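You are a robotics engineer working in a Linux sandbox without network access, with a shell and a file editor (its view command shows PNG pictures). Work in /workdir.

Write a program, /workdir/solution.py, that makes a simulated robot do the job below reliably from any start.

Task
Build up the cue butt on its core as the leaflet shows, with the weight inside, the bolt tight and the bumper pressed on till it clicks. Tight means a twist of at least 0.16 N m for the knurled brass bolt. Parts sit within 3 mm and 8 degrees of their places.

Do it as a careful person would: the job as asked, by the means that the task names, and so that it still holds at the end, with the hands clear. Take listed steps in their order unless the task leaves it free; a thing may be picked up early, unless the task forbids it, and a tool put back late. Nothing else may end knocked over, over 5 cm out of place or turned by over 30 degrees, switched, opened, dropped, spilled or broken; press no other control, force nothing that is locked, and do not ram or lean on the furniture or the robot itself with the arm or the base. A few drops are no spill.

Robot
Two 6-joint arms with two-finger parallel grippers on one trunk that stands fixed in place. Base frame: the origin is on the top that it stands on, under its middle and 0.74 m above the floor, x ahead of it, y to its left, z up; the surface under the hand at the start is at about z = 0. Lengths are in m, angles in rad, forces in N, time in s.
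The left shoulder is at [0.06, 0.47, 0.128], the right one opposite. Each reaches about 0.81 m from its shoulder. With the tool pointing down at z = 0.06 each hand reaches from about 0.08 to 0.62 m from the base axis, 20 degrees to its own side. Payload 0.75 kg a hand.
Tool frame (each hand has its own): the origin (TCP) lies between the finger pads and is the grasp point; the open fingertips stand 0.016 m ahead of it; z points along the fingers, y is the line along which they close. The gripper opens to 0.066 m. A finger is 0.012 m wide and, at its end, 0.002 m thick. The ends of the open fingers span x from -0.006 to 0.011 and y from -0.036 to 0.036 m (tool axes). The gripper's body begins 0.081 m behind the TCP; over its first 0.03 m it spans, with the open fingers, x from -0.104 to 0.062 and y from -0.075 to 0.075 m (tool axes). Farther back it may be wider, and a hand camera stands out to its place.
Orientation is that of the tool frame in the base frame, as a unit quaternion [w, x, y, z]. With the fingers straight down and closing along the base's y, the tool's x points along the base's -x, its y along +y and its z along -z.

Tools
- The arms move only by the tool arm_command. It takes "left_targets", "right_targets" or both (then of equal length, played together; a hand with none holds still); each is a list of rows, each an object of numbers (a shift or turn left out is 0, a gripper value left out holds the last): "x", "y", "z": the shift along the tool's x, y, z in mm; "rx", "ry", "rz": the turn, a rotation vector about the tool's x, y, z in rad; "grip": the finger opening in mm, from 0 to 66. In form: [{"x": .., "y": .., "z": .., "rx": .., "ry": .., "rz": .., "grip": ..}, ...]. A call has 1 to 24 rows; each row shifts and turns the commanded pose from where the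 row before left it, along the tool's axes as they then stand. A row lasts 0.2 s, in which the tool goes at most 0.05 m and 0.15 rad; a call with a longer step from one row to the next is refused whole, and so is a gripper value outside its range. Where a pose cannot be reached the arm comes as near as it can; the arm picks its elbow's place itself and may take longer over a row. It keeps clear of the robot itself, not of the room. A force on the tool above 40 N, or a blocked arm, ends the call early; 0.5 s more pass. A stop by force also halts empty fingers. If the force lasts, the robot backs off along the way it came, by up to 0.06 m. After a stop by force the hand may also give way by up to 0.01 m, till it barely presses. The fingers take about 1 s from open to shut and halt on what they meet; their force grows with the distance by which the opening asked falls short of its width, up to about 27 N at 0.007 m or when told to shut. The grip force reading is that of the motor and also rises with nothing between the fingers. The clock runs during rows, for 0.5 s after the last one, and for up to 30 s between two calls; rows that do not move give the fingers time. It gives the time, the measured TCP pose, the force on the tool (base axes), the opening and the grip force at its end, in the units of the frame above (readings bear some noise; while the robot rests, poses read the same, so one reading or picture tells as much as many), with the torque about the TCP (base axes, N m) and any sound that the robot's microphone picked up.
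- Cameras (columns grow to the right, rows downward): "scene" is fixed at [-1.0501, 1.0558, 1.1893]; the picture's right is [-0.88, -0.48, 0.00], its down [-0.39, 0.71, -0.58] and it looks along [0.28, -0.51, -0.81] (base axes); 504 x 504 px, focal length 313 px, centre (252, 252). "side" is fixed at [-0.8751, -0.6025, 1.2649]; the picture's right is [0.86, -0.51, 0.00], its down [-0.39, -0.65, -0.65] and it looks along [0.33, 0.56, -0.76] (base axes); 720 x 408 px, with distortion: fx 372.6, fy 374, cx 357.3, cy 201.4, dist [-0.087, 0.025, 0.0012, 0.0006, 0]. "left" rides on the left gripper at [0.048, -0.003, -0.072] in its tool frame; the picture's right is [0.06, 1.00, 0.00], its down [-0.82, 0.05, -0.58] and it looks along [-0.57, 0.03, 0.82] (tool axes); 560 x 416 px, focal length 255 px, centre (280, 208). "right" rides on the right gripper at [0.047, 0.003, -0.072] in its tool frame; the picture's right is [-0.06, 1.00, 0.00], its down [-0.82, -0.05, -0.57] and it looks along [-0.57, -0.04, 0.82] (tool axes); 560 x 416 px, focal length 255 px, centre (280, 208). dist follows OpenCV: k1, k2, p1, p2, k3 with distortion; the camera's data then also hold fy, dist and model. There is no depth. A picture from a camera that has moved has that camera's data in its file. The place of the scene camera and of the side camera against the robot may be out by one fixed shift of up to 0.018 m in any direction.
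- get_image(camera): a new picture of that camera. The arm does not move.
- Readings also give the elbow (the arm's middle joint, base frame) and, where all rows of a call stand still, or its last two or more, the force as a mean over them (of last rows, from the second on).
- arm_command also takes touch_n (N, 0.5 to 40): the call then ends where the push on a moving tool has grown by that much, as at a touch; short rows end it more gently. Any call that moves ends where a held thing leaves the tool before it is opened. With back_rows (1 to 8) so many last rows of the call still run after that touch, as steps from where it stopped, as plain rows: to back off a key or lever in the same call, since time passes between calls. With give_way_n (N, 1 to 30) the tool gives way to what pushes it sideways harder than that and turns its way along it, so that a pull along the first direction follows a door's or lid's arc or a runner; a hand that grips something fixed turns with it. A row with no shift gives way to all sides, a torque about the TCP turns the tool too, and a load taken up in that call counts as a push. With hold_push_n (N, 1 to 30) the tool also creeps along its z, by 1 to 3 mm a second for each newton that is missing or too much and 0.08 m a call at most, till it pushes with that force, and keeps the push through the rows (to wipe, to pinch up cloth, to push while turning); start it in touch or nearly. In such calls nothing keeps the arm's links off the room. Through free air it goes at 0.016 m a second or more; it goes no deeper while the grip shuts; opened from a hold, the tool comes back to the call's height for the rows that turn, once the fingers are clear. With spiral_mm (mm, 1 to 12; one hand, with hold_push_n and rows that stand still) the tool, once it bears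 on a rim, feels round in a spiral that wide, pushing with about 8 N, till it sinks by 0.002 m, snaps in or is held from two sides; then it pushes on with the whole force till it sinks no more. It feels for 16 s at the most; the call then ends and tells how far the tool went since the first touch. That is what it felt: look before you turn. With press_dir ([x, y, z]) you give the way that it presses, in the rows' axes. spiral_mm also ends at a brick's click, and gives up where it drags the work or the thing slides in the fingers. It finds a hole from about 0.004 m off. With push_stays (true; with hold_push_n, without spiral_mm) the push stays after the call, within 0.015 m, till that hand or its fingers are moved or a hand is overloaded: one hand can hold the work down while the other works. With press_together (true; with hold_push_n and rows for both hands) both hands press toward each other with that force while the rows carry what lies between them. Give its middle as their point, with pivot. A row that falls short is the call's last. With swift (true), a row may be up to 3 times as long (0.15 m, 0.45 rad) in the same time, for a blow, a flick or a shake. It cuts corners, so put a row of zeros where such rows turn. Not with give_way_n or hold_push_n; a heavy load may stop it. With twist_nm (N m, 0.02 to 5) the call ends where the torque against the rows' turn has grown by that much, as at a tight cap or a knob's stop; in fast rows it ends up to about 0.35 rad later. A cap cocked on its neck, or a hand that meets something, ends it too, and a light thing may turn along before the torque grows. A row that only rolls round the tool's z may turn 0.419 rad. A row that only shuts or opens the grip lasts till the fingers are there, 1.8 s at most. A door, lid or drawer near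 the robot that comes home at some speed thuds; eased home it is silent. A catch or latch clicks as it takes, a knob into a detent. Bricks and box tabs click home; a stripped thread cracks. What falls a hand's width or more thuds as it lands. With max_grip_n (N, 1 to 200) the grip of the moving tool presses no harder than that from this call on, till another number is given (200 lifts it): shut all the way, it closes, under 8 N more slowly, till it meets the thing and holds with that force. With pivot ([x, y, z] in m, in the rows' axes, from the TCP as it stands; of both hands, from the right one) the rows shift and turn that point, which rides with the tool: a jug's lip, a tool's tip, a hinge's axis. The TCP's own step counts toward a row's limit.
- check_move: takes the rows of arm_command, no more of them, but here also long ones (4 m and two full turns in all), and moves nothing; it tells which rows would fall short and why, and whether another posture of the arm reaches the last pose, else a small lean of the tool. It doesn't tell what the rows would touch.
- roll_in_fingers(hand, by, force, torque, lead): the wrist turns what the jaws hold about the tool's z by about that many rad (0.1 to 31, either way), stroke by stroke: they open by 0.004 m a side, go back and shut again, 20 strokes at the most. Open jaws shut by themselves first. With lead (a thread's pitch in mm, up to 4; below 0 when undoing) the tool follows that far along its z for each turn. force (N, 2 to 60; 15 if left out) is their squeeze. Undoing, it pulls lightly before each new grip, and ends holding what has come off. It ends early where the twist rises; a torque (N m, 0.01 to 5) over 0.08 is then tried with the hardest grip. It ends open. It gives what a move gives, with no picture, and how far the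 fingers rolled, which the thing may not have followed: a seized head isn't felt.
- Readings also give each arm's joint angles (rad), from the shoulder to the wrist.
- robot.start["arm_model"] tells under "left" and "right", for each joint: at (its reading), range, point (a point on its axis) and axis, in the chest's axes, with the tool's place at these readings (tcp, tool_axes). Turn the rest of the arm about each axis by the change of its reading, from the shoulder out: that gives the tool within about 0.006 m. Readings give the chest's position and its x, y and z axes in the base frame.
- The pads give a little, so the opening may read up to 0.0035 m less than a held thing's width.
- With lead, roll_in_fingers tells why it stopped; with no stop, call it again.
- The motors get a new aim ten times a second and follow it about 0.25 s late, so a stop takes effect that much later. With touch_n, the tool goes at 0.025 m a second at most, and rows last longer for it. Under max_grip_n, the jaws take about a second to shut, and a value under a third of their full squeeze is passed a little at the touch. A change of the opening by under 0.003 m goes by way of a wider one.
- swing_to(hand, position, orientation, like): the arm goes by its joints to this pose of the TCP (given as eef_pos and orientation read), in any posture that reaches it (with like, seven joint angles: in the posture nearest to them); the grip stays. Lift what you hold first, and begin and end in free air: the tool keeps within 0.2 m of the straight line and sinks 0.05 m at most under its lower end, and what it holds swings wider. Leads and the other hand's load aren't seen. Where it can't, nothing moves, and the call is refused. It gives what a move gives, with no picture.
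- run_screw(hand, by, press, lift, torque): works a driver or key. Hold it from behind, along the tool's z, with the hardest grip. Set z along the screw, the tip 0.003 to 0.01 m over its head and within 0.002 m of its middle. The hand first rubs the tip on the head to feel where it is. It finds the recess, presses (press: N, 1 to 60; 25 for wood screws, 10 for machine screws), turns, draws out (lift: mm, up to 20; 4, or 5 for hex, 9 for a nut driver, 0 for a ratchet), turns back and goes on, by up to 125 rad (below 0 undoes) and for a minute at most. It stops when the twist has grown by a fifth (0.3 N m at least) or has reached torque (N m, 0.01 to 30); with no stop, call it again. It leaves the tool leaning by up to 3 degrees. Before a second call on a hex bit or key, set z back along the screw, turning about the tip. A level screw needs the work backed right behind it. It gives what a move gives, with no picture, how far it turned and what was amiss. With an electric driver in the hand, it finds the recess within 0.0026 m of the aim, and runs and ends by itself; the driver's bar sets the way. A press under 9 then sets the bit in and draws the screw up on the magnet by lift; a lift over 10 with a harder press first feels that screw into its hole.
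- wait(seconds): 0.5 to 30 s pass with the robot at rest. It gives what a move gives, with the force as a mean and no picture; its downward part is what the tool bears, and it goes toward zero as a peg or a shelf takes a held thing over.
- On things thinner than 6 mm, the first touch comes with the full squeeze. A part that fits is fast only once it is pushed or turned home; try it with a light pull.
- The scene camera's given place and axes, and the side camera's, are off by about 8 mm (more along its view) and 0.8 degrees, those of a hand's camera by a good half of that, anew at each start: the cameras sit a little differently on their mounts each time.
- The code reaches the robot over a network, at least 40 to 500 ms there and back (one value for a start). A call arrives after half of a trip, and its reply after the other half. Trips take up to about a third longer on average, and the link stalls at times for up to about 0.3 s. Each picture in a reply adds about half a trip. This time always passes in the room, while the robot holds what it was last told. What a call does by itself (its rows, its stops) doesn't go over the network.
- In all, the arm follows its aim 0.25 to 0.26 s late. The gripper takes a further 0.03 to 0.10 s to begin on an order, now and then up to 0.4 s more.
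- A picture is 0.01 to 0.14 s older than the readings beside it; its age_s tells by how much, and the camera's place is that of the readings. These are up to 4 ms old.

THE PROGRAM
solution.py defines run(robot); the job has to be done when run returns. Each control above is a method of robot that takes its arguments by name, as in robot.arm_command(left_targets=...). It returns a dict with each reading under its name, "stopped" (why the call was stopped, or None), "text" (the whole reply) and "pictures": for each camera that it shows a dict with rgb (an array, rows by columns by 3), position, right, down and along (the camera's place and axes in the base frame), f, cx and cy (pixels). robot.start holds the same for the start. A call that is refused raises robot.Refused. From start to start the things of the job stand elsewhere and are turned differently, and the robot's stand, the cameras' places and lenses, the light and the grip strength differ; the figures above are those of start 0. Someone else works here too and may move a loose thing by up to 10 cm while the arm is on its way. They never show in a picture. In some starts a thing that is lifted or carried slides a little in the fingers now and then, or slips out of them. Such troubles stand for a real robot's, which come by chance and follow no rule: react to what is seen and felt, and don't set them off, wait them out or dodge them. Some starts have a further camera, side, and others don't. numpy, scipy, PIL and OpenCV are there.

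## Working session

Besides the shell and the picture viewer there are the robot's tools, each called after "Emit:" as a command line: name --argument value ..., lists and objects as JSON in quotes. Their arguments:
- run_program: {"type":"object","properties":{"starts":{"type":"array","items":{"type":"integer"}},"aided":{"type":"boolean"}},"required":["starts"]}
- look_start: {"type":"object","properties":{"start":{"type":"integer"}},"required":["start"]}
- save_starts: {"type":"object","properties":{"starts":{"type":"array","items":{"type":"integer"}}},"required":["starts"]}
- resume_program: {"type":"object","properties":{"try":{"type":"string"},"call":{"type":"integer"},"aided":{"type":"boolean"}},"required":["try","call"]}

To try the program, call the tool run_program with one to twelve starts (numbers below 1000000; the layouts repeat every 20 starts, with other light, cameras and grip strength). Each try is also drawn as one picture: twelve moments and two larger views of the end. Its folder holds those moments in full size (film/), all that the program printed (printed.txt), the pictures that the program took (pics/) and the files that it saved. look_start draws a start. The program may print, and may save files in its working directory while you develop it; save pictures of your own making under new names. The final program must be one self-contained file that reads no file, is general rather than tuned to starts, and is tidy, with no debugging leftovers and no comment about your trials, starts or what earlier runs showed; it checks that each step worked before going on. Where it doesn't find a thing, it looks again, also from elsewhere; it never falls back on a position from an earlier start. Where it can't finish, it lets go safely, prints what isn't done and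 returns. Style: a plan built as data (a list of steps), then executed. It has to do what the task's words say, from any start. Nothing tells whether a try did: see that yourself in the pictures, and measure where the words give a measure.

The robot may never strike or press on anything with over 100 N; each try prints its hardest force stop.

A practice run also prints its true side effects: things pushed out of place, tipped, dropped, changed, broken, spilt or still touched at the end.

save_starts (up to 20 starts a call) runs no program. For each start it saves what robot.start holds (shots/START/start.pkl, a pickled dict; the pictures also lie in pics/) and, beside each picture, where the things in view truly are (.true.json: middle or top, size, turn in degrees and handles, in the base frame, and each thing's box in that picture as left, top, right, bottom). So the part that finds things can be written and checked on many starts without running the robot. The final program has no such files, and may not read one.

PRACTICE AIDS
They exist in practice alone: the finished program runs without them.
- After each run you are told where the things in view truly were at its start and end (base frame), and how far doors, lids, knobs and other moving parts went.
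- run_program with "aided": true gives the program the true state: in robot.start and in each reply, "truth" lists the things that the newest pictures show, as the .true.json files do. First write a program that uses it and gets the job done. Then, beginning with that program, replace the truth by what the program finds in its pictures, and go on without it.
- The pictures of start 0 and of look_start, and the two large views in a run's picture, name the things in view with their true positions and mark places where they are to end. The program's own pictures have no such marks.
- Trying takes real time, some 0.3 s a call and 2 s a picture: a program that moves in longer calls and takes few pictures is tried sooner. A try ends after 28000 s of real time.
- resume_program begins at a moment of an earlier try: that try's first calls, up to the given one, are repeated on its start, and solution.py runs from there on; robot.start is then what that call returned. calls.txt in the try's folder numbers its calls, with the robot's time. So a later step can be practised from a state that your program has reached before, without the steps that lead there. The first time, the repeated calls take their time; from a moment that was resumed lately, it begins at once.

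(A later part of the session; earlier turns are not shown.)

```bash
cd /workdir; mkdir -p tools v; cat > tools/ov.py <<'E'
import pickle,json,numpy as np,cv2
for s in range(20):
    t=json.load(open(f'shots/{s}/pics/000_side.true.json'))['things']
    st=pickle.load(open(f'shots/{s}/start.pkl','rb'))
    print('==',s,list(st['pictures'].keys()),st['left_eef_pos'],st['right_eef_pos'],st['chest position'],st['chest axes'][0], [ (c,p['rgb'].shape,p['f']) for c,p in st['pictures'].items()])
    for o in t: print('   ',o['name'],o['centre'],o['size'],o['yaw'],o['tilt'])
E
python3 tools/ov.py
```

```text
== 0 ['scene', 'right', 'left', 'side'] [0.3005, 0.4707, 0.3219] [0.2731, -0.2257, 0.3282] [-0.0001, 0.0, 0.128] [1.0, -0.0004, 0.0] [('scene', (504, 504, 3), 313.3), ('right', (416, 560, 3), 254.7), ('left', (416, 560, 3), 254.7), ('side', (408, 720, 3), 372.6)]
    butt core holder [0.197, -0.026, 0.092] [0.124, 0.124, 0.165] -95.0 0
    black ring [0.225, 0.096, 0.02] [0.03, 0.03, 0.005] -91.0 0
    checked ring [0.226, 0.159, 0.021] [0.03, 0.03, 0.008] -91.0 0
    black ring [0.29, 0.095, 0.02] [0.03, 0.03, 0.005] -91.0 0
    brown burl sleeve [0.097, 0.152, 0.025] [0.03, 0.03, 0.05] -20.0 0
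    black ring [0.221, -0.134, 0.02] [0.03, 0.03, 0.005] -91.0 0
    checked ring [0.22, -0.197, 0.021] [0.03, 0.03, 0.008] -91.0 0
    black ring [0.286, -0.135, 0.02] [0.03, 0.03, 0.005] -91.0 0
    red ring [0.291, 0.158, 0.02] [0.03, 0.03, 0.005] -91.0 0
    white butt cap [0.43, -0.309, 0.01] [0.03, 0.03, 0.02] 106.0 0
    steel balance weight [0.288, -0.001, 0.029] [0.01, 0.01, 0.04] -99.0 0
    knurled brass bolt [0.341, -0.121, 0.022] [0.024, 0.024, 0.026] 49.0 0
    rubber bumper [0.294, -0.185, 0.018] [0.031, 0.031, 0.018] -103.0 0
    cue butt board [0.273, -0.02, 0.013] [0.54, 0.19, 0.025] -91.0 0
    blue ring [0.247, 0.222, 0.02] [0.03, 0.03, 0.005] -91.0 0
    cue butt leaflet [0.54, -0.04, 0.133] [0.42, 0.193, 0.265] -90.0 0
== 1 ['scene', 'right', 'left', 'side'] [0.397, 0.4689, 0.3072] [0.3586, -0.4169, 0.3132] [0.0002, -0.0, 0.1281] [1.0, -0.0004, 0.0] [('scene', (504, 504, 3), 324.4), ('right', (416, 560, 3), 254.7), ('left', (416, 560, 3), 254.7), ('side', (408, 720, 3), 339.1)]
    butt core holder [0.187, -0.072, 0.092] [0.124, 0.124, 0.165] -98.0 0
    black ring [0.118, 0.055, 0.02] [0.03, 0.03, 0.005] -90.0 0
    checked ring [0.118, 0.118, 0.021] [0.03, 0.03, 0.008] -90.0 0
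    black ring [0.183, 0.055, 0.02] [0.03, 0.03, 0.005] -90.0 0
    brown burl sleeve [0.239, 0.249, 0.025] [0.03, 0.03, 0.05] 24.0 0
    black ring [0.118, -0.175, 0.02] [0.03, 0.03, 0.005] -90.0 0
    checked ring [0.118, -0.238, 0.021] [0.03, 0.03, 0.008] -90.0 0
    black ring [0.183, -0.175, 0.02] [0.03, 0.03, 0.005] -90.0 0
    red ring [0.183, 0.118, 0.02] [0.03, 0.03, 0.005] -90.0 0
    white butt cap [0.276, 0.032, 0.015] [0.03, 0.03, 0.02] -68.0 21
    steel balance weight [0.291, 0.082, 0.02] [0.01, 0.01, 0.04] -81.0 0
    rubber bumper [0.06, -0.091, 0.014] [0.031, 0.031, 0.018] 3.0 21
== 2 ['scene', 'right', 'left', 'side'] [0.3189, 0.1515, 0.2329] [0.3281, -0.1277, 0.2324] [-0.0002, -0.0002, 0.128] [1.0, -0.0004, 0.0] [('scene', (504, 504, 3), 367.7), ('right', (416, 560, 3), 254.7), ('left', (416, 560, 3), 254.7), ('side', (408, 720, 3), 413.9)]
    butt core holder [0.303, 0.04, 0.092] [0.124, 0.124, 0.165] -90.0 0
    black ring [0.268, 0.155, 0.02] [0.03, 0.03, 0.005] -90.0 0
    checked ring [0.268, 0.218, 0.021] [0.03, 0.03, 0.008] -90.0 0
    black ring [0.333, 0.155, 0.02] [0.03, 0.03, 0.005] -90.0 0
    brown burl sleeve [0.338, 0.379, 0.025] [0.03, 0.03, 0.05] -156.0 0
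    black ring [0.268, -0.075, 0.02] [0.03, 0.03, 0.005] -90.0 0
    checked ring [0.268, -0.138, 0.021] [0.03, 0.03, 0.008] -90.0 0
    black ring [0.333, -0.075, 0.02] [0.03, 0.03, 0.005] -90.0 0
    red ring [0.333, 0.218, 0.02] [0.03, 0.03, 0.005] -90.0 0
    white butt cap [0.407, 0.011, 0.019] [0.03, 0.03, 0.02] -1.0 0
    steel balance weight [0.421, 0.235, 0.02] [0.01, 0.01, 0.04] 113.0 0
    knurled brass bolt [0.391, -0.241, 0.013] [0.024, 0.024, 0.026] -85.0 0
    rubber bumper [0.161, 0.07, 0.009] [0.031, 0.031, 0.018] 70.0 0
    blue ring [0.288, 0.281, 0.02] [0.03, 0.03, 0.005] -90.0 0
    cue butt board [0.318, 0.04, 0.013] [0.54, 0.19, 0.025] -90.0 0
    cue butt leaflet [0.604, 0.026, 0.133] [0.42, 0.193, 0.265] -84.0 0
== 3 ['scene', 'right', 'left', 'side'] [0.3972, 0.4686, 0.3077] [0.3137, -0.4182, 0.3139] [-0.0001, 0.0, 0.128] [1.0, -0.0004, 0.0] [('scene', (504, 504, 3), 499.9), ('right', (416, 560, 3), 254.7), ('left', (416, 560, 3), 254.7), ('side', (408, 720, 3), 425.2)]
    butt core holder [0.075, -0.27, 0.083] [0.124, 0.124, 0.165] 178.0 0
    black ring [0.118, 0.205, 0.02] [0.03, 0.03, 0.005] -90.0 0
    checked ring [0.118, 0.268, 0.021] [0.03, 0.03, 0.008] -90.0 0
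    black ring [0.183, 0.205, 0.02] [0.03, 0.03, 0.005] -90.0 0
    brown burl sleeve [0.161, 0.047, 0.034] [0.03, 0.03, 0.05] 96.0 0
    black ring [0.118, -0.025, 0.02] [0.03, 0.03, 0.005] -90.0 0
    checked ring [0.118, -0.088, 0.021] [0.03, 0.03, 0.008] -90.0 0
    black ring [0.183, -0.025, 0.02] [0.03, 0.03, 0.005] -90.0 0
    red ring [0.183, 0.268, 0.02] [0.03, 0.03, 0.005] -90.0 0
    white butt cap [0.238, -0.116, 0.019] [0.03, 0.03, 0.02] 167.0 0
    steel balance weight [0.053, 0.182, 0.02] [0.01, 0.01, 0.04] 141.0 0
    knurled brass bolt [0.237, 0.086, 0.022] [0.024, 0.024, 0.026] -160.0 0
    rubber bumper [0.277, -0.239, 0.009] [0.031, 0.031, 0.018] -98.0 0
    cue butt leaflet [0.454, 0.13, 0.133] [0.42, 0.193, 0.265] -93.0 0
    blue ring [0.138, 0.331, 0.02] [0.03, 0.03, 0.005] -90.0 0
== 4 ['scene', 'right', 'left', 'side'] [0.2876, 0.0188, 0.2309] [0.3006, -0.291, 0.2935] [-0.0001, -0.0002, 0.1279] [1.0, -0.0004, 0.0] [('scene', (504, 504, 3), 341.4), ('right', (416, 560, 3), 254.7), ('left', (416, 560, 3), 254.7), ('side', (408, 720, 3), 372.0)]
    butt core holder [0.203, -0.01, 0.092] [0.124, 0.124, 0.165] -90.0 0
    black ring [0.168, 0.105, 0.02] [0.03, 0.03, 0.005] -90.0 0
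    checked ring [0.168, 0.168, 0.021] [0.03, 0.03, 0.008] -90.0 0
    black ring [0.233, 0.105, 0.02] [0.03, 0.03, 0.005] -90.0 0
    brown burl sleeve [0.056, 0.099, 0.025] [0.03, 0.03, 0.05] 73.0 0
    black ring [0.168, -0.125, 0.02] [0.03, 0.03, 0.005] -90.0 0
    checked ring [0.168, -0.188, 0.021] [0.03, 0.03, 0.008] -90.0 0
    black ring [0.233, -0.125, 0.02] [0.03, 0.03, 0.005] -90.0 0
    red ring [0.233, 0.168, 0.02] [0.03, 0.03, 0.005] -90.0 0
    white butt cap [0.323, -0.238, 0.015] [0.03, 0.03, 0.02] -116.0 25
    steel balance weight [0.261, -0.351, 0.02] [0.01, 0.01, 0.04] 107.0 0
    knurled brass bolt [0.302, -0.33, 0.013] [0.024, 0.024, 0.026] -142.0 0
    rubber bumper [0.353, -0.039, 0.011] [0.031, 0.031, 0.018] 40.0 169
    cue butt board [0.218, -0.01, 0.013] [0.54, 0.19, 0.025] -90.0 0
    cue butt leaflet [0.466, 0.107, 0.133] [0.42, 0.193, 0.265] -91.0 0
== 5 ['scene', 'right', 'left', 'side'] [0.3949, 0.4692, 0.2021] [0.2753, -0.3978, 0.3558] [0.0, 0.0001, 0.1281] [1.0, -0.0004, 0.0] [('scene', (504, 504, 3), 264.4), ('right', (416, 560, 3), 254.7), ('left', (416, 560, 3), 254.7), ('side', (408, 720, 3), 312.8)]
    butt core holder [0.21, -0.003, 0.092] [0.124, 0.124, 0.165] -90.0 0
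    brown burl sleeve [0.138, 0.251, 0.034] [0.03, 0.03, 0.05] 30.0 0
    black ring [0.175, -0.118, 0.02] [0.03, 0.03, 0.005] -90.0 0
    checked ring [0.174, -0.181, 0.021] [0.03, 0.03, 0.008] -90.0 0
    black ring [0.24, -0.118, 0.02] [0.03, 0.03, 0.005] -90.0 0
    white butt cap [0.185, -0.348, 0.01] [0.03, 0.03, 0.02] -52.0 0
    steel balance weight [0.263, -0.309, 0.02] [0.01, 0.01, 0.04] 35.0 0
    rubber bumper [0.304, -0.378, 0.009] [0.031, 0.031, 0.018] -45.0 0
== 6 ['scene', 'right', 'left', 'side'] [0.34, 0.0945, 0.2315] [0.3256, -0.1368, 0.2326] [-0.0001, 0.0002, 0.128] [1.0, -0.0004, 0.0] [('scene', (504, 504, 3), 270.2), ('right', (416, 560, 3), 254.7), ('left', (416, 560, 3), 254.7), ('side', (408, 720, 3), 509.3)]
    butt core holder [0.158, 0.082, 0.092] [0.124, 0.124, 0.165] -90.0 0
    black ring [0.123, 0.197, 0.02] [0.03, 0.03, 0.005] -90.0 0
    checked ring [0.124, 0.26, 0.021] [0.03, 0.03, 0.008] -90.0 0
    black ring [0.188, 0.197, 0.02] [0.03, 0.03, 0.005] -90.0 0
    brown burl sleeve [0.167, 0.38, 0.025] [0.03, 0.03, 0.05] 134.0 0
    black ring [0.122, -0.033, 0.02] [0.03, 0.03, 0.005] -90.0 0
    checked ring [0.122, -0.096, 0.021] [0.03, 0.03, 0.008] -90.0 0
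    black ring [0.187, -0.033, 0.02] [0.03, 0.03, 0.005] -90.0 0
    red ring [0.189, 0.26, 0.02] [0.03, 0.03, 0.005] -90.0 0
    white butt cap [0.233, -0.183, 0.019] [0.03, 0.03, 0.02] -47.0 0
    steel balance weight [0.262, 0.079, 0.029] [0.01, 0.01, 0.04] 124.0 0
    knurled brass bolt [0.257, -0.098, 0.022] [0.024, 0.024, 0.026] -44.0 0
    rubber bumper [0.316, -0.146, 0.009] [0.031, 0.031, 0.018] -45.0 0
    cue butt leaflet [0.442, 0.158, 0.133] [0.42, 0.193, 0.265] -100.0 0
    cue butt board [0.173, 0.082, 0.013] [0.54, 0.19, 0.025] -90.0 0
    blue ring [0.144, 0.323, 0.02] [0.03, 0.03, 0.005] -90.0 0
== 7 ['scene', 'right', 'left', 'side'] [0.3276, 0.132, 0.2325] [0.309, -0.17, 0.233] [0.0001, -0.0, 0.1278] [1.0, -0.0004, 0.0] [('scene', (504, 504, 3), 270.9), ('right', (416, 560, 3), 254.7), ('left', (416, 560, 3), 254.7), ('side', (408, 720, 3), 380.2)]
    butt core holder [0.153, 0.09, 0.092] [0.124, 0.124, 0.165] -90.0 0
    black ring [0.118, 0.205, 0.02] [0.03, 0.03, 0.005] -90.0 0
    checked ring [0.118, 0.268, 0.021] [0.03, 0.03, 0.008] -90.0 0
    black ring [0.183, 0.205, 0.02] [0.03, 0.03, 0.005] -90.0 0
    brown burl sleeve [0.185, 0.336, 0.034] [0.03, 0.03, 0.05] 66.0 0
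    black ring [0.118, -0.025, 0.02] [0.03, 0.03, 0.005] -90.0 0
    checked ring [0.118, -0.088, 0.021] [0.03, 0.03, 0.008] -90.0 0
    black ring [0.183, -0.025, 0.02] [0.03, 0.03, 0.005] -90.0 0
    red ring [0.183, 0.268, 0.02] [0.03, 0.03, 0.005] -90.0 0
    white butt cap [0.091, -0.236, 0.01] [0.03, 0.03, 0.02] -6.0 0
    steel balance weight [-0.074, -0.025, 0.02] [0.01, 0.01, 0.04] 175.0 0
    knurled brass bolt [0.058, -0.125, 0.013] [0.024, 0.024, 0.026] -147.0 0
    rubber bumper [0.27, -0.173, 0.014] [0.031, 0.031, 0.018] 44.0 23
    cue butt leaflet [0.422, 0.131, 0.133] [0.42, 0.193, 0.265] -99.0 0
    cue butt board [0.168, 0.09, 0.013] [0.54, 0.19, 0.025] -90.0 0
== 8 ['scene', 'right', 'left', 'side'] [0.3346, 0.1135, 0.2322] [0.3125, -0.163, 0.2333] [-0.0, 0.0002, 0.1281] [1.0, -0.0004, 0.0] [('scene', (504, 504, 3), 455.7), ('right', (416, 560, 3), 254.7), ('left', (416, 560, 3), 254.7), ('side', (408, 720, 3), 413.3)]
    butt core holder [0.308, 0.039, 0.092] [0.124, 0.124, 0.165] -92.0 0
    black ring [0.277, 0.156, 0.02] [0.03, 0.03, 0.005] -92.0 0
    checked ring [0.28, 0.219, 0.021] [0.03, 0.03, 0.008] -92.0 0
    black ring [0.342, 0.153, 0.02] [0.03, 0.03, 0.005] -92.0 0
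    brown burl sleeve [0.389, 0.344, 0.016] [0.03, 0.03, 0.05] -1.0 90
    black ring [0.269, -0.074, 0.02] [0.03, 0.03, 0.005] -92.0 0
    checked ring [0.267, -0.137, 0.021] [0.03, 0.03, 0.008] -92.0 0
    black ring [0.334, -0.077, 0.02] [0.03, 0.03, 0.005] -92.0 0
    red ring [0.345, 0.216, 0.02] [0.03, 0.03, 0.005] -92.0 0
    white butt cap [0.085, -0.065, 0.01] [0.03, 0.03, 0.02] 13.0 0
    steel balance weight [0.143, 0.086, 0.02] [0.01, 0.01, 0.04] 94.0 0
    knurled brass bolt [0.403, -0.269, 0.013] [0.024, 0.024, 0.026] 115.0 0
    rubber bumper [0.39, -0.105, 0.019] [0.031, 0.031, 0.018] -118.0 0
    cue butt board [0.323, 0.039, 0.013] [0.54, 0.19, 0.025] -92.0 0
    blue ring [0.302, 0.281, 0.02] [0.03, 0.03, 0.005] -92.0 0
    cue butt leaflet [0.58, 0.045, 0.133] [0.42, 0.193, 0.265] -97.0 0
== 9 ['scene', 'right', 'left', 'side'] [0.3371, 0.1044, 0.2316] [0.3104, -0.1666, 0.2331] [-0.0001, -0.0002, 0.1279] [1.0, -0.0004, 0.0] [('scene', (504, 504, 3), 370.1), ('right', (416, 560, 3), 254.7), ('left', (416, 560, 3), 254.7), ('side', (408, 720, 3), 399.3)]
    butt core holder [0.153, 0.09, 0.092] [0.124, 0.124, 0.165] -90.0 0
    black ring [0.118, 0.205, 0.02] [0.03, 0.03, 0.005] -90.0 0
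    checked ring [0.118, 0.268, 0.021] [0.03, 0.03, 0.008] -90.0 0
    black ring [0.183, 0.205, 0.02] [0.03, 0.03, 0.005] -90.0 0
    brown burl sleeve [0.017, 0.109, 0.025] [0.03, 0.03, 0.05] 1.0 0
    black ring [0.118, -0.025, 0.02] [0.03, 0.03, 0.005] -90.0 0
    checked ring [0.118, -0.088, 0.021] [0.03, 0.03, 0.008] -90.0 0
    black ring [0.183, -0.025, 0.02] [0.03, 0.03, 0.005] -90.0 0
    red ring [0.183, 0.268, 0.02] [0.03, 0.03, 0.005] -90.0 0
    white butt cap [0.137, -0.245, 0.01] [0.03, 0.03, 0.02] -66.0 0
    steel balance weight [0.269, 0.138, 0.02] [0.01, 0.01, 0.04] 132.0 0
    knurled brass bolt [0.245, 0.081, 0.022] [0.024, 0.024, 0.026] 108.0 0
    rubber bumper [0.029, -0.192, 0.009] [0.031, 0.031, 0.018] -105.0 0
    cue butt leaflet [0.422, -0.025, 0.133] [0.42, 0.193, 0.265] -89.0 0
    cue butt board [0.168, 0.09, 0.013] [0.54, 0.19, 0.025] -90.0 0
    blue ring [0.138, 0.331, 0.02] [0.03, 0.03, 0.005] -90.0 0
== 10 ['scene', 'right', 'left', 'side'] [0.3408, 0.092, 0.2322] [0.2941, -0.1974, 0.2801] [-0.0001, -0.0001, 0.1281] [1.0, -0.0004, 0.0] [('scene', (504, 504, 3), 541.5), ('right', (416, 560, 3), 254.7), ('left', (416, 560, 3), 254.7), ('side', (408, 720, 3), 388.3)]
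    butt core holder [0.262, 0.053, 0.092] [0.124, 0.124, 0.165] 168.0 0
    black ring [0.268, 0.159, 0.02] [0.03, 0.03, 0.005] -90.0 0
    checked ring [0.268, 0.222, 0.021] [0.03, 0.03, 0.008] -90.0 0
    black ring [0.333, 0.159, 0.02] [0.03, 0.03, 0.005] -90.0 0
    brown burl sleeve [0.402, 0.009, 0.034] [0.03, 0.03, 0.05] -145.0 0
    black ring [0.269, -0.071, 0.02] [0.03, 0.03, 0.005] -90.0 0
    checked ring [0.269, -0.134, 0.021] [0.03, 0.03, 0.008] -90.0 0
    black ring [0.334, -0.071, 0.02] [0.03, 0.03, 0.005] -90.0 0
    red ring [0.333, 0.222, 0.02] [0.03, 0.03, 0.005] -90.0 0
    white butt cap [0.409, -0.214, 0.019] [0.03, 0.03, 0.02] 12.0 0
    steel balance weight [0.366, -0.27, 0.02] [0.01, 0.01, 0.04] 95.0 0
    knurled brass bolt [0.375, -0.239, 0.01] [0.024, 0.024, 0.026] 33.0 62
    rubber bumper [0.396, -0.162, 0.018] [0.031, 0.031, 0.018] 178.0 0
    cue butt board [0.318, 0.044, 0.013] [0.54, 0.19, 0.025] -90.0 0
    cue butt leaflet [0.558, -0.028, 0.133] [0.42, 0.193, 0.265] -85.0 0
    blue ring [0.288, 0.285, 0.02] [0.03, 0.03, 0.005] -90.0 0
== 11 ['scene', 'right', 'left', 'side'] [0.3353, 0.1112, 0.2596] [0.295, -0.1955, 0.2935] [-0.0, 0.0001, 0.128] [1.0, -0.0004, 0.0] [('scene', (504, 504, 3), 348.7), ('right', (416, 560, 3), 254.7), ('left', (416, 560, 3), 254.7), ('side', (408, 720, 3), 383.9)]
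    butt core holder [0.197, 0.027, 0.092] [0.124, 0.124, 0.165] -90.0 0
    black ring [0.233, 0.155, 0.02] [0.03, 0.03, 0.005] -90.0 0
    brown burl sleeve [0.297, 0.153, 0.034] [0.03, 0.03, 0.05] 8.0 0
    black ring [0.168, -0.075, 0.02] [0.03, 0.03, 0.005] -90.0 0
    checked ring [0.168, -0.138, 0.021] [0.03, 0.03, 0.008] -90.0 0
    black ring [0.233, -0.075, 0.02] [0.03, 0.03, 0.005] -90.0 0
    red ring [0.233, 0.218, 0.02] [0.03, 0.03, 0.005] -90.0 0
    white butt cap [0.006, -0.138, 0.01] [0.03, 0.03, 0.02] 35.0 0
    steel balance weight [0.269, -0.166, 0.029] [0.01, 0.01, 0.04] 60.0 0
    knurled brass bolt [0.226, -0.279, 0.013] [0.024, 0.024, 0.026] 57.0 0
    rubber bumper [0.324, -0.05, 0.014] [0.031, 0.031, 0.018] 133.0 23
    cue butt leaflet [0.49, 0.075, 0.133] [0.42, 0.193, 0.265] -86.0 0
    cue butt board [0.218, 0.04, 0.013] [0.54, 0.19, 0.025] -90.0 0
== 12 ['scene', 'right', 'left', 'side'] [0.2874, 0.0025, 0.2307] [0.3268, -0.2603, 0.2345] [0.0, -0.0, 0.128] [1.0, -0.0004, 0.0] [('scene', (504, 504, 3), 288.4), ('right', (416, 560, 3), 254.7), ('left', (416, 560, 3), 254.7), ('side', (408, 720, 3), 504.4)]
    butt core holder [0.253, 0.04, 0.092] [0.124, 0.124, 0.165] -90.0 0
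    black ring [0.218, 0.155, 0.02] [0.03, 0.03, 0.005] -90.0 0
    checked ring [0.218, 0.218, 0.021] [0.03, 0.03, 0.008] -90.0 0
    black ring [0.283, 0.155, 0.02] [0.03, 0.03, 0.005] -90.0 0
    brown burl sleeve [0.104, 0.161, 0.025] [0.03, 0.03, 0.05] 124.0 0
    black ring [0.218, -0.075, 0.02] [0.03, 0.03, 0.005] -90.0 0
    checked ring [0.218, -0.138, 0.021] [0.03, 0.03, 0.008] -90.0 0
    black ring [0.283, -0.075, 0.02] [0.03, 0.03, 0.005] -90.0 0
    red ring [0.283, 0.218, 0.02] [0.03, 0.03, 0.005] -90.0 0
    white butt cap [0.102, -0.249, 0.01] [0.03, 0.03, 0.02] 9.0 0
    steel balance weight [0.388, 0.167, 0.02] [0.01, 0.01, 0.04] 176.0 0
    knurled brass bolt [0.356, -0.151, 0.022] [0.024, 0.024, 0.026] 5.0 0
    rubber bumper [0.268, -0.278, 0.009] [0.031, 0.031, 0.018] -102.0 0
    cue butt board [0.268, 0.04, 0.013] [0.54, 0.19, 0.025] -90.0 0
    cue butt leaflet [0.539, -0.052, 0.133] [0.42, 0.193, 0.265] -92.0 0
    blue ring [0.238, 0.281, 0.02] [0.03, 0.03, 0.005] -90.0 0
== 13 ['scene', 'right', 'left', 'side'] [0.3317, 0.1206, 0.2325] [0.3154, -0.1574, 0.233] [0.0, 0.0001, 0.1281] [1.0, -0.0004, 0.0] [('scene', (504, 504, 3), 285.2), ('right', (416, 560, 3), 254.7), ('left', (416, 560, 3), 254.7), ('side', (408, 720, 3), 398.4)]
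    butt core holder [0.303, 0.04, 0.092] [0.124, 0.124, 0.165] -90.0 0
    black ring [0.268, 0.155, 0.02] [0.03, 0.03, 0.005] -90.0 0
    checked ring [0.268, 0.218, 0.021] [0.03, 0.03, 0.008] -90.0 0
    black ring [0.333, 0.155, 0.02] [0.03, 0.03, 0.005] -90.0 0
    brown burl sleeve [0.138, 0.05, 0.025] [0.03, 0.03, 0.05] -158.0 0
    black ring [0.268, -0.075, 0.02] [0.03, 0.03, 0.005] -90.0 0
    checked ring [0.268, -0.138, 0.021] [0.03, 0.03, 0.008] -90.0 0
    black ring [0.333, -0.075, 0.02] [0.03, 0.03, 0.005] -90.0 0
    red ring [0.333, 0.218, 0.02] [0.03, 0.03, 0.005] -90.0 0
    white butt cap [0.202, 0.025, 0.01] [0.03, 0.03, 0.02] 17.0 0
    steel balance weight [0.436, 0.0, 0.005] [0.01, 0.01, 0.04] 90.0 90
    knurled brass bolt [0.201, -0.118, 0.013] [0.024, 0.024, 0.026] 48.0 0
    rubber bumper [0.314, -0.282, 0.009] [0.031, 0.031, 0.018] -143.0 0
    cue butt board [0.318, 0.04, 0.013] [0.54, 0.19, 0.025] -90.0 0
    blue ring [0.288, 0.281, 0.02] [0.03, 0.03, 0.005] -90.0 0
    cue butt leaflet [0.576, 0.133, 0.133] [0.42, 0.193, 0.265] -80.0 0
== 14 ['scene', 'right', 'left', 'side'] [0.3391, 0.0974, 0.254] [0.2759, -0.2218, 0.316] [0.0001, -0.0, 0.128] [1.0, -0.0004, 0.0] [('scene', (504, 504, 3), 355.1), ('right', (416, 560, 3), 254.7), ('left', (416, 560, 3), 254.7), ('side', (408, 720, 3), 394.2)]
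    butt core holder [0.303, 0.04, 0.092] [0.124, 0.124, 0.165] -90.0 0
    black ring [0.268, 0.155, 0.02] [0.03, 0.03, 0.005] -90.0 0
    checked ring [0.268, 0.218, 0.021] [0.03, 0.03, 0.008] -90.0 0
    black ring [0.333, 0.155, 0.02] [0.03, 0.03, 0.005] -90.0 0
    brown burl sleeve [0.401, 0.082, 0.034] [0.03, 0.03, 0.05] 45.0 0
    black ring [0.268, -0.075, 0.02] [0.03, 0.03, 0.005] -90.0 0
    checked ring [0.268, -0.138, 0.021] [0.03, 0.03, 0.008] -90.0 0
    black ring [0.333, -0.075, 0.02] [0.03, 0.03, 0.005] -90.0 0
    red ring [0.333, 0.218, 0.02] [0.03, 0.03, 0.005] -90.0 0
    white butt cap [0.344, -0.24, 0.015] [0.03, 0.03, 0.02] 179.0 25
    steel balance weight [0.436, -0.134, 0.005] [0.01, 0.01, 0.04] 90.0 90
    knurled brass bolt [0.424, -0.207, 0.013] [0.024, 0.024, 0.026] -147.0 0
    rubber bumper [0.152, -0.245, 0.009] [0.031, 0.031, 0.018] 127.0 0
    cue butt board [0.318, 0.04, 0.013] [0.54, 0.19, 0.025] -90.0 0
    blue ring [0.288, 0.281, 0.02] [0.03, 0.03, 0.005] -90.0 0
    cue butt leaflet [0.595, 0.012, 0.133] [0.42, 0.193, 0.265] -90.0 0
== 15 ['scene', 'right', 'left', 'side'] [0.3233, 0.1443, 0.2328] [0.336, -0.1046, 0.2314] [-0.0, -0.0, 0.128] [1.0, -0.0004, 0.0] [('scene', (504, 504, 3), 315.6), ('right', (416, 560, 3), 254.7), ('left', (416, 560, 3), 254.7), ('side', (408, 720, 3), 472.0)]
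    butt core holder [0.303, 0.04, 0.092] [0.124, 0.124, 0.165] -90.0 0
    black ring [0.268, 0.155, 0.02] [0.03, 0.03, 0.005] -90.0 0
    checked ring [0.268, 0.218, 0.021] [0.03, 0.03, 0.008] -90.0 0
    black ring [0.333, 0.155, 0.02] [0.03, 0.03, 0.005] -90.0 0
    brown burl sleeve [0.544, 0.319, 0.025] [0.03, 0.03, 0.05] -159.0 0
    black ring [0.268, -0.075, 0.02] [0.03, 0.03, 0.005] -90.0 0
    checked ring [0.268, -0.138, 0.021] [0.03, 0.03, 0.008] -90.0 0
    black ring [0.333, -0.075, 0.02] [0.03, 0.03, 0.005] -90.0 0
    red ring [0.333, 0.218, 0.02] [0.03, 0.03, 0.005] -90.0 0
    white butt cap [0.421, 0.117, 0.016] [0.03, 0.03, 0.02] -180.0 28
    steel balance weight [0.378, -0.048, 0.029] [0.01, 0.01, 0.04] -105.0 0
    rubber bumper [0.15, -0.008, 0.009] [0.031, 0.031, 0.018] -167.0 0
    cue butt board [0.318, 0.04, 0.013] [0.54, 0.19, 0.025] -90.0 0
    blue ring [0.288, 0.281, 0.02] [0.03, 0.03, 0.005] -90.0 0
    cue butt leaflet [0.597, 0.035, 0.133] [0.42, 0.193, 0.265] -82.0 0
== 16 ['scene', 'right', 'left', 'side'] [0.3958, 0.4696, 0.2489] [0.2649, -0.3906, 0.2555] [-0.0001, 0.0002, 0.1278] [1.0, 0.0, 0.0] [('scene', (504, 504, 3), 390.6), ('right', (416, 560, 3), 254.7), ('left', (416, 560, 3), 254.7), ('side', (408, 720, 3), 504.9)]
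    butt core holder [0.203, -0.06, 0.092] [0.124, 0.124, 0.165] -90.0 0
    black ring [0.168, 0.055, 0.02] [0.03, 0.03, 0.005] -90.0 0
    black ring [0.233, 0.055, 0.02] [0.03, 0.03, 0.005] -90.0 0
    brown burl sleeve [0.354, 0.019, 0.015] [0.03, 0.03, 0.05] -177.0 90
    black ring [0.168, -0.175, 0.02] [0.03, 0.03, 0.005] -90.0 0
    checked ring [0.168, -0.238, 0.021] [0.03, 0.03, 0.008] -90.0 0
    black ring [0.233, -0.175, 0.02] [0.03, 0.03, 0.005] -90.0 0
    red ring [0.233, 0.118, 0.02] [0.03, 0.03, 0.005] -90.0 0
    white butt cap [0.114, -0.204, 0.016] [0.03, 0.03, 0.02] -59.0 26
    knurled brass bolt [0.285, -0.393, 0.013] [0.024, 0.024, 0.026] 106.0 0
    rubber bumper [0.294, -0.34, 0.014] [0.031, 0.031, 0.018] -50.0 24
    cue butt board [0.218, -0.06, 0.013] [0.54, 0.19, 0.025] -90.0 0
    cue butt leaflet [0.5, -0.074, 0.133] [0.42, 0.193, 0.265] -93.0 0
== 17 ['scene', 'right', 'left', 'side'] [0.3484, 0.0527, 0.2313] [0.308, -0.1717, 0.2334] [-0.0001, -0.0001, 0.1281] [1.0, -0.0004, 0.0] [('scene', (504, 504, 3), 343.8), ('right', (416, 560, 3), 254.7), ('left', (416, 560, 3), 254.7), ('side', (408, 720, 3), 493.5)]
    butt core holder [0.203, -0.01, 0.092] [0.124, 0.124, 0.165] -90.0 0
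    black ring [0.168, 0.105, 0.02] [0.03, 0.03, 0.005] -90.0 0
    checked ring [0.168, 0.168, 0.021] [0.03, 0.03, 0.008] -90.0 0
    black ring [0.233, 0.105, 0.02] [0.03, 0.03, 0.005] -90.0 0
    brown burl sleeve [0.284, 0.328, 0.025] [0.03, 0.03, 0.05] 114.0 0
    black ring [0.168, -0.125, 0.02] [0.03, 0.03, 0.005] -90.0 0
    checked ring [0.168, -0.188, 0.021] [0.03, 0.03, 0.008] -90.0 0
    black ring [0.233, -0.125, 0.02] [0.03, 0.03, 0.005] -90.0 0
    red ring [0.233, 0.168, 0.02] [0.03, 0.03, 0.005] -90.0 0
    white butt cap [0.061, -0.13, 0.01] [0.03, 0.03, 0.02] -100.0 0
    steel balance weight [0.149, -0.09, 0.029] [0.01, 0.01, 0.04] 80.0 0
    knurled brass bolt [0.218, -0.317, 0.013] [0.024, 0.024, 0.026] 58.0 0
    rubber bumper [0.329, 0.036, 0.013] [0.031, 0.031, 0.018] 103.0 18
    cue butt leaflet [0.492, 0.045, 0.133] [0.42, 0.193, 0.265] -96.0 0
    cue butt board [0.218, -0.01, 0.013] [0.54, 0.19, 0.025] -90.0 0
== 18 ['scene', 'right', 'left', 'side'] [0.3262, 0.135, 0.2327] [0.3174, -0.1533, 0.2326] [-0.0, 0.0001, 0.128] [1.0, -0.0004, 0.0] [('scene', (504, 504, 3), 465.0), ('right', (416, 560, 3), 254.7), ('left', (416, 560, 3), 254.7), ('side', (408, 720, 3), 386.3)]
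    butt core holder [0.303, 0.04, 0.092] [0.124, 0.124, 0.165] -90.0 0
    black ring [0.268, 0.155, 0.02] [0.03, 0.03, 0.005] -90.0 0
    checked ring [0.268, 0.218, 0.021] [0.03, 0.03, 0.008] -90.0 0
    black ring [0.333, 0.155, 0.02] [0.03, 0.03, 0.005] -90.0 0
    brown burl sleeve [0.148, 0.138, 0.025] [0.03, 0.03, 0.05] -175.0 0
    black ring [0.268, -0.075, 0.02] [0.03, 0.03, 0.005] -90.0 0
    checked ring [0.268, -0.138, 0.021] [0.03, 0.03, 0.008] -90.0 0
    black ring [0.333, -0.075, 0.02] [0.03, 0.03, 0.005] -90.0 0
    red ring [0.333, 0.218, 0.02] [0.03, 0.03, 0.005] -90.0 0
    white butt cap [0.188, -0.002, 0.01] [0.03, 0.03, 0.02] -140.0 0
    steel balance weight [0.108, -0.077, 0.02] [0.01, 0.01, 0.04] -101.0 0
    knurled brass bolt [0.432, -0.191, 0.012] [0.024, 0.024, 0.026] -90.0 90
    rubber bumper [0.449, -0.254, 0.009] [0.031, 0.031, 0.018] -174.0 0
    cue butt board [0.318, 0.04, 0.013] [0.54, 0.19, 0.025] -90.0 0
    blue ring [0.288, 0.281, 0.02] [0.03, 0.03, 0.005] -90.0 0
    cue butt leaflet [0.561, 0.044, 0.133] [0.42, 0.193, 0.265] -88.0 0
== 19 ['scene', 'right', 'left', 'side'] [0.3959, 0.4693, 0.2654] [0.3151, -0.3251, 0.2717] [0.0, -0.0002, 0.1279] [1.0, -0.0004, 0.0] [('scene', (504, 504, 3), 282.6), ('right', (416, 560, 3), 254.7), ('left', (416, 560, 3), 254.7), ('side', (408, 720, 3), 370.9)]
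    butt core holder [0.203, -0.01, 0.092] [0.124, 0.124, 0.165] -90.0 0
    checked ring [0.168, 0.168, 0.021] [0.03, 0.03, 0.008] -90.0 0
    brown burl sleeve [0.347, 0.154, 0.016] [0.03, 0.03, 0.05] 97.0 90
    black ring [0.233, -0.125, 0.02] [0.03, 0.03, 0.005] -90.0 0
    white butt cap [0.351, -0.319, 0.01] [0.03, 0.03, 0.02] 14.0 0
    steel balance weight [0.302, -0.195, 0.029] [0.01, 0.01, 0.04] 29.0 0
    knurled brass bolt [0.32, -0.093, 0.013] [0.024, 0.024, 0.026] -55.0 0
    rubber bumper [0.085, -0.025, 0.009] [0.031, 0.031, 0.018] 63.0 0
    cue butt leaflet [0.472, 0.009, 0.133] [0.42, 0.193, 0.265] -94.0 0
    cue butt board [0.218, -0.01, 0.013] [0.54, 0.19, 0.025] -90.0 0
```

```bash
cd /workdir; cat > tools/mont.py <<'E'
import pickle,json,numpy as np,cv2
for g in range(5):
    rows=[]
    for s in range(g*4,g*4+4):
        st=pickle.load(open(f'shots/{s}/start.pkl','rb'))
        P=st['pictures']
        r=np.hstack([P['left']['rgb'][::-1,::-1],P['right']['rgb'][::-1,::-1],cv2.resize(P['scene']['rgb'],(416,416))]).copy()
        cv2.putText(r,str(s),(5,25),0,1,(255,255,0),2)
        rows.append(r)
    cv2.imwrite(f'v/m{g}.png',np.vstack(rows)[:,:,::-1])
E
python3 tools/mont.py
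```

```text
(no output)
```

View /workdir/v/m0.png

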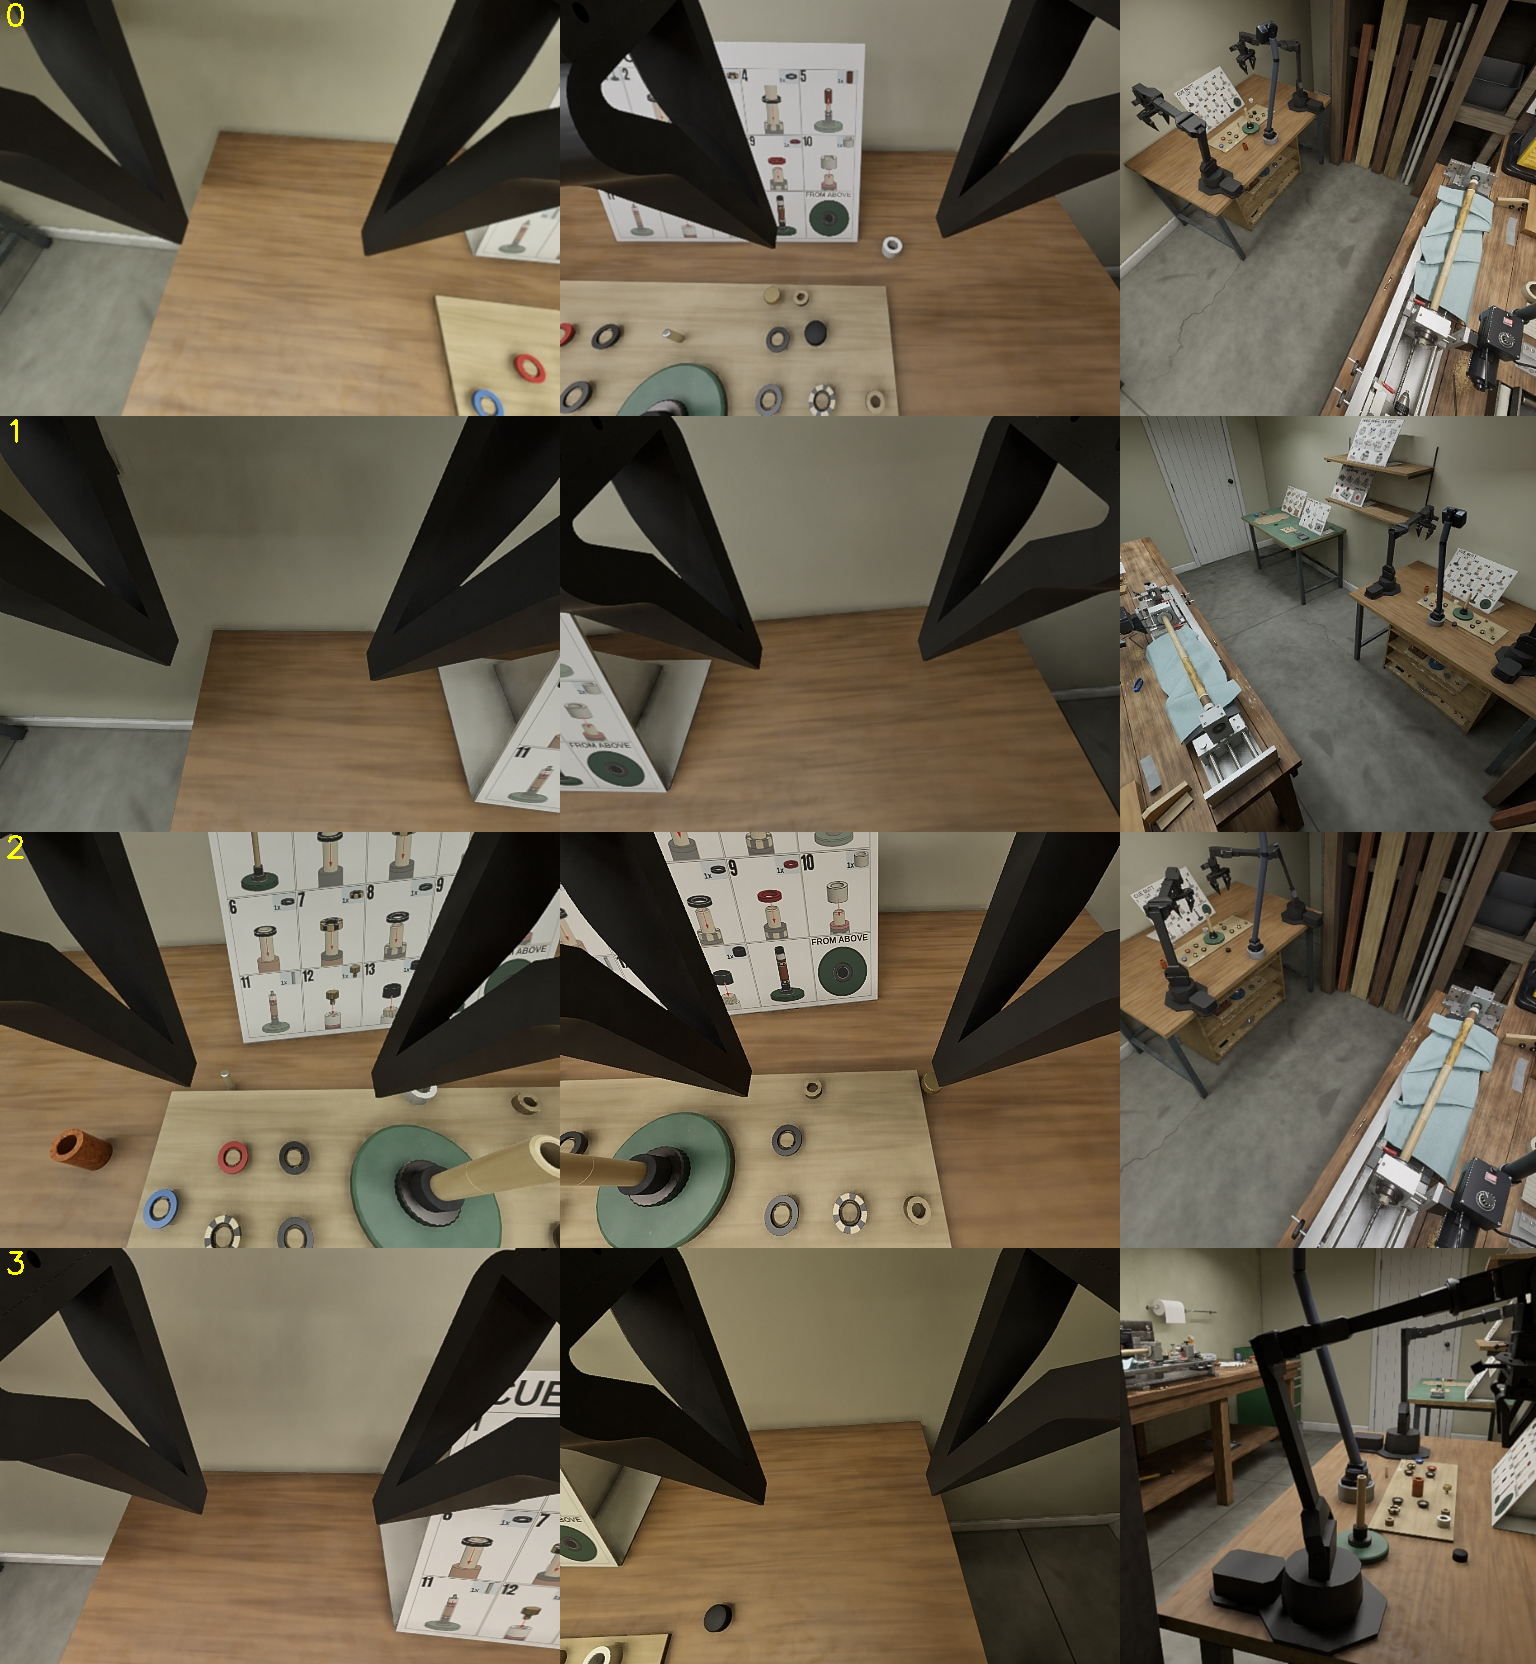

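Emit:
look_start --start 2

```text
time_s: 0.0
left_eef_pos: [0.3189, 0.1515, 0.2329]
left_orientation: [-0.007, 0.004, 1.0, 0.008]
left_ft_force: [0.4, -1.2, 0.5]
left_torque: [0.02, 0.01, -0.02]
left_width: 0.0658
left_gripper_force: 0.0
left_joint angles: [0.888, 0.19, 0.0, 1.311, 0.002, 1.663, 0.881]
left_elbow: [0.1319, 0.3808, 0.4137]
right_eef_pos: [0.3281, -0.1277, 0.2324]
right_orientation: [-0.007, -0.003, 1.0, -0.009]
right_ft_force: [0.4, 0.1, -0.3]
right_torque: [0.0, -0.03, -0.02]
right_width: 0.0659
right_gripper_force: 0.1
right_joint angles: [0.906, 0.284, 0.0, 1.178, 0.0, 1.703, 0.899]
right_elbow: [0.147, -0.3557, 0.4]
chest position: [-0.0002, -0.0002, 0.128]
chest axes: [[1.0, -0.0004, 0.0], [0.0004, 1.0, 0.0], [0.0, 0.0, 1.0]]
pictures: runs/002_start2/pics/000_scene.png, runs/002_start2/pics/000_right.png, runs/002_start2/pics/000_left.png, runs/002_start2/pics/000_side.png
```

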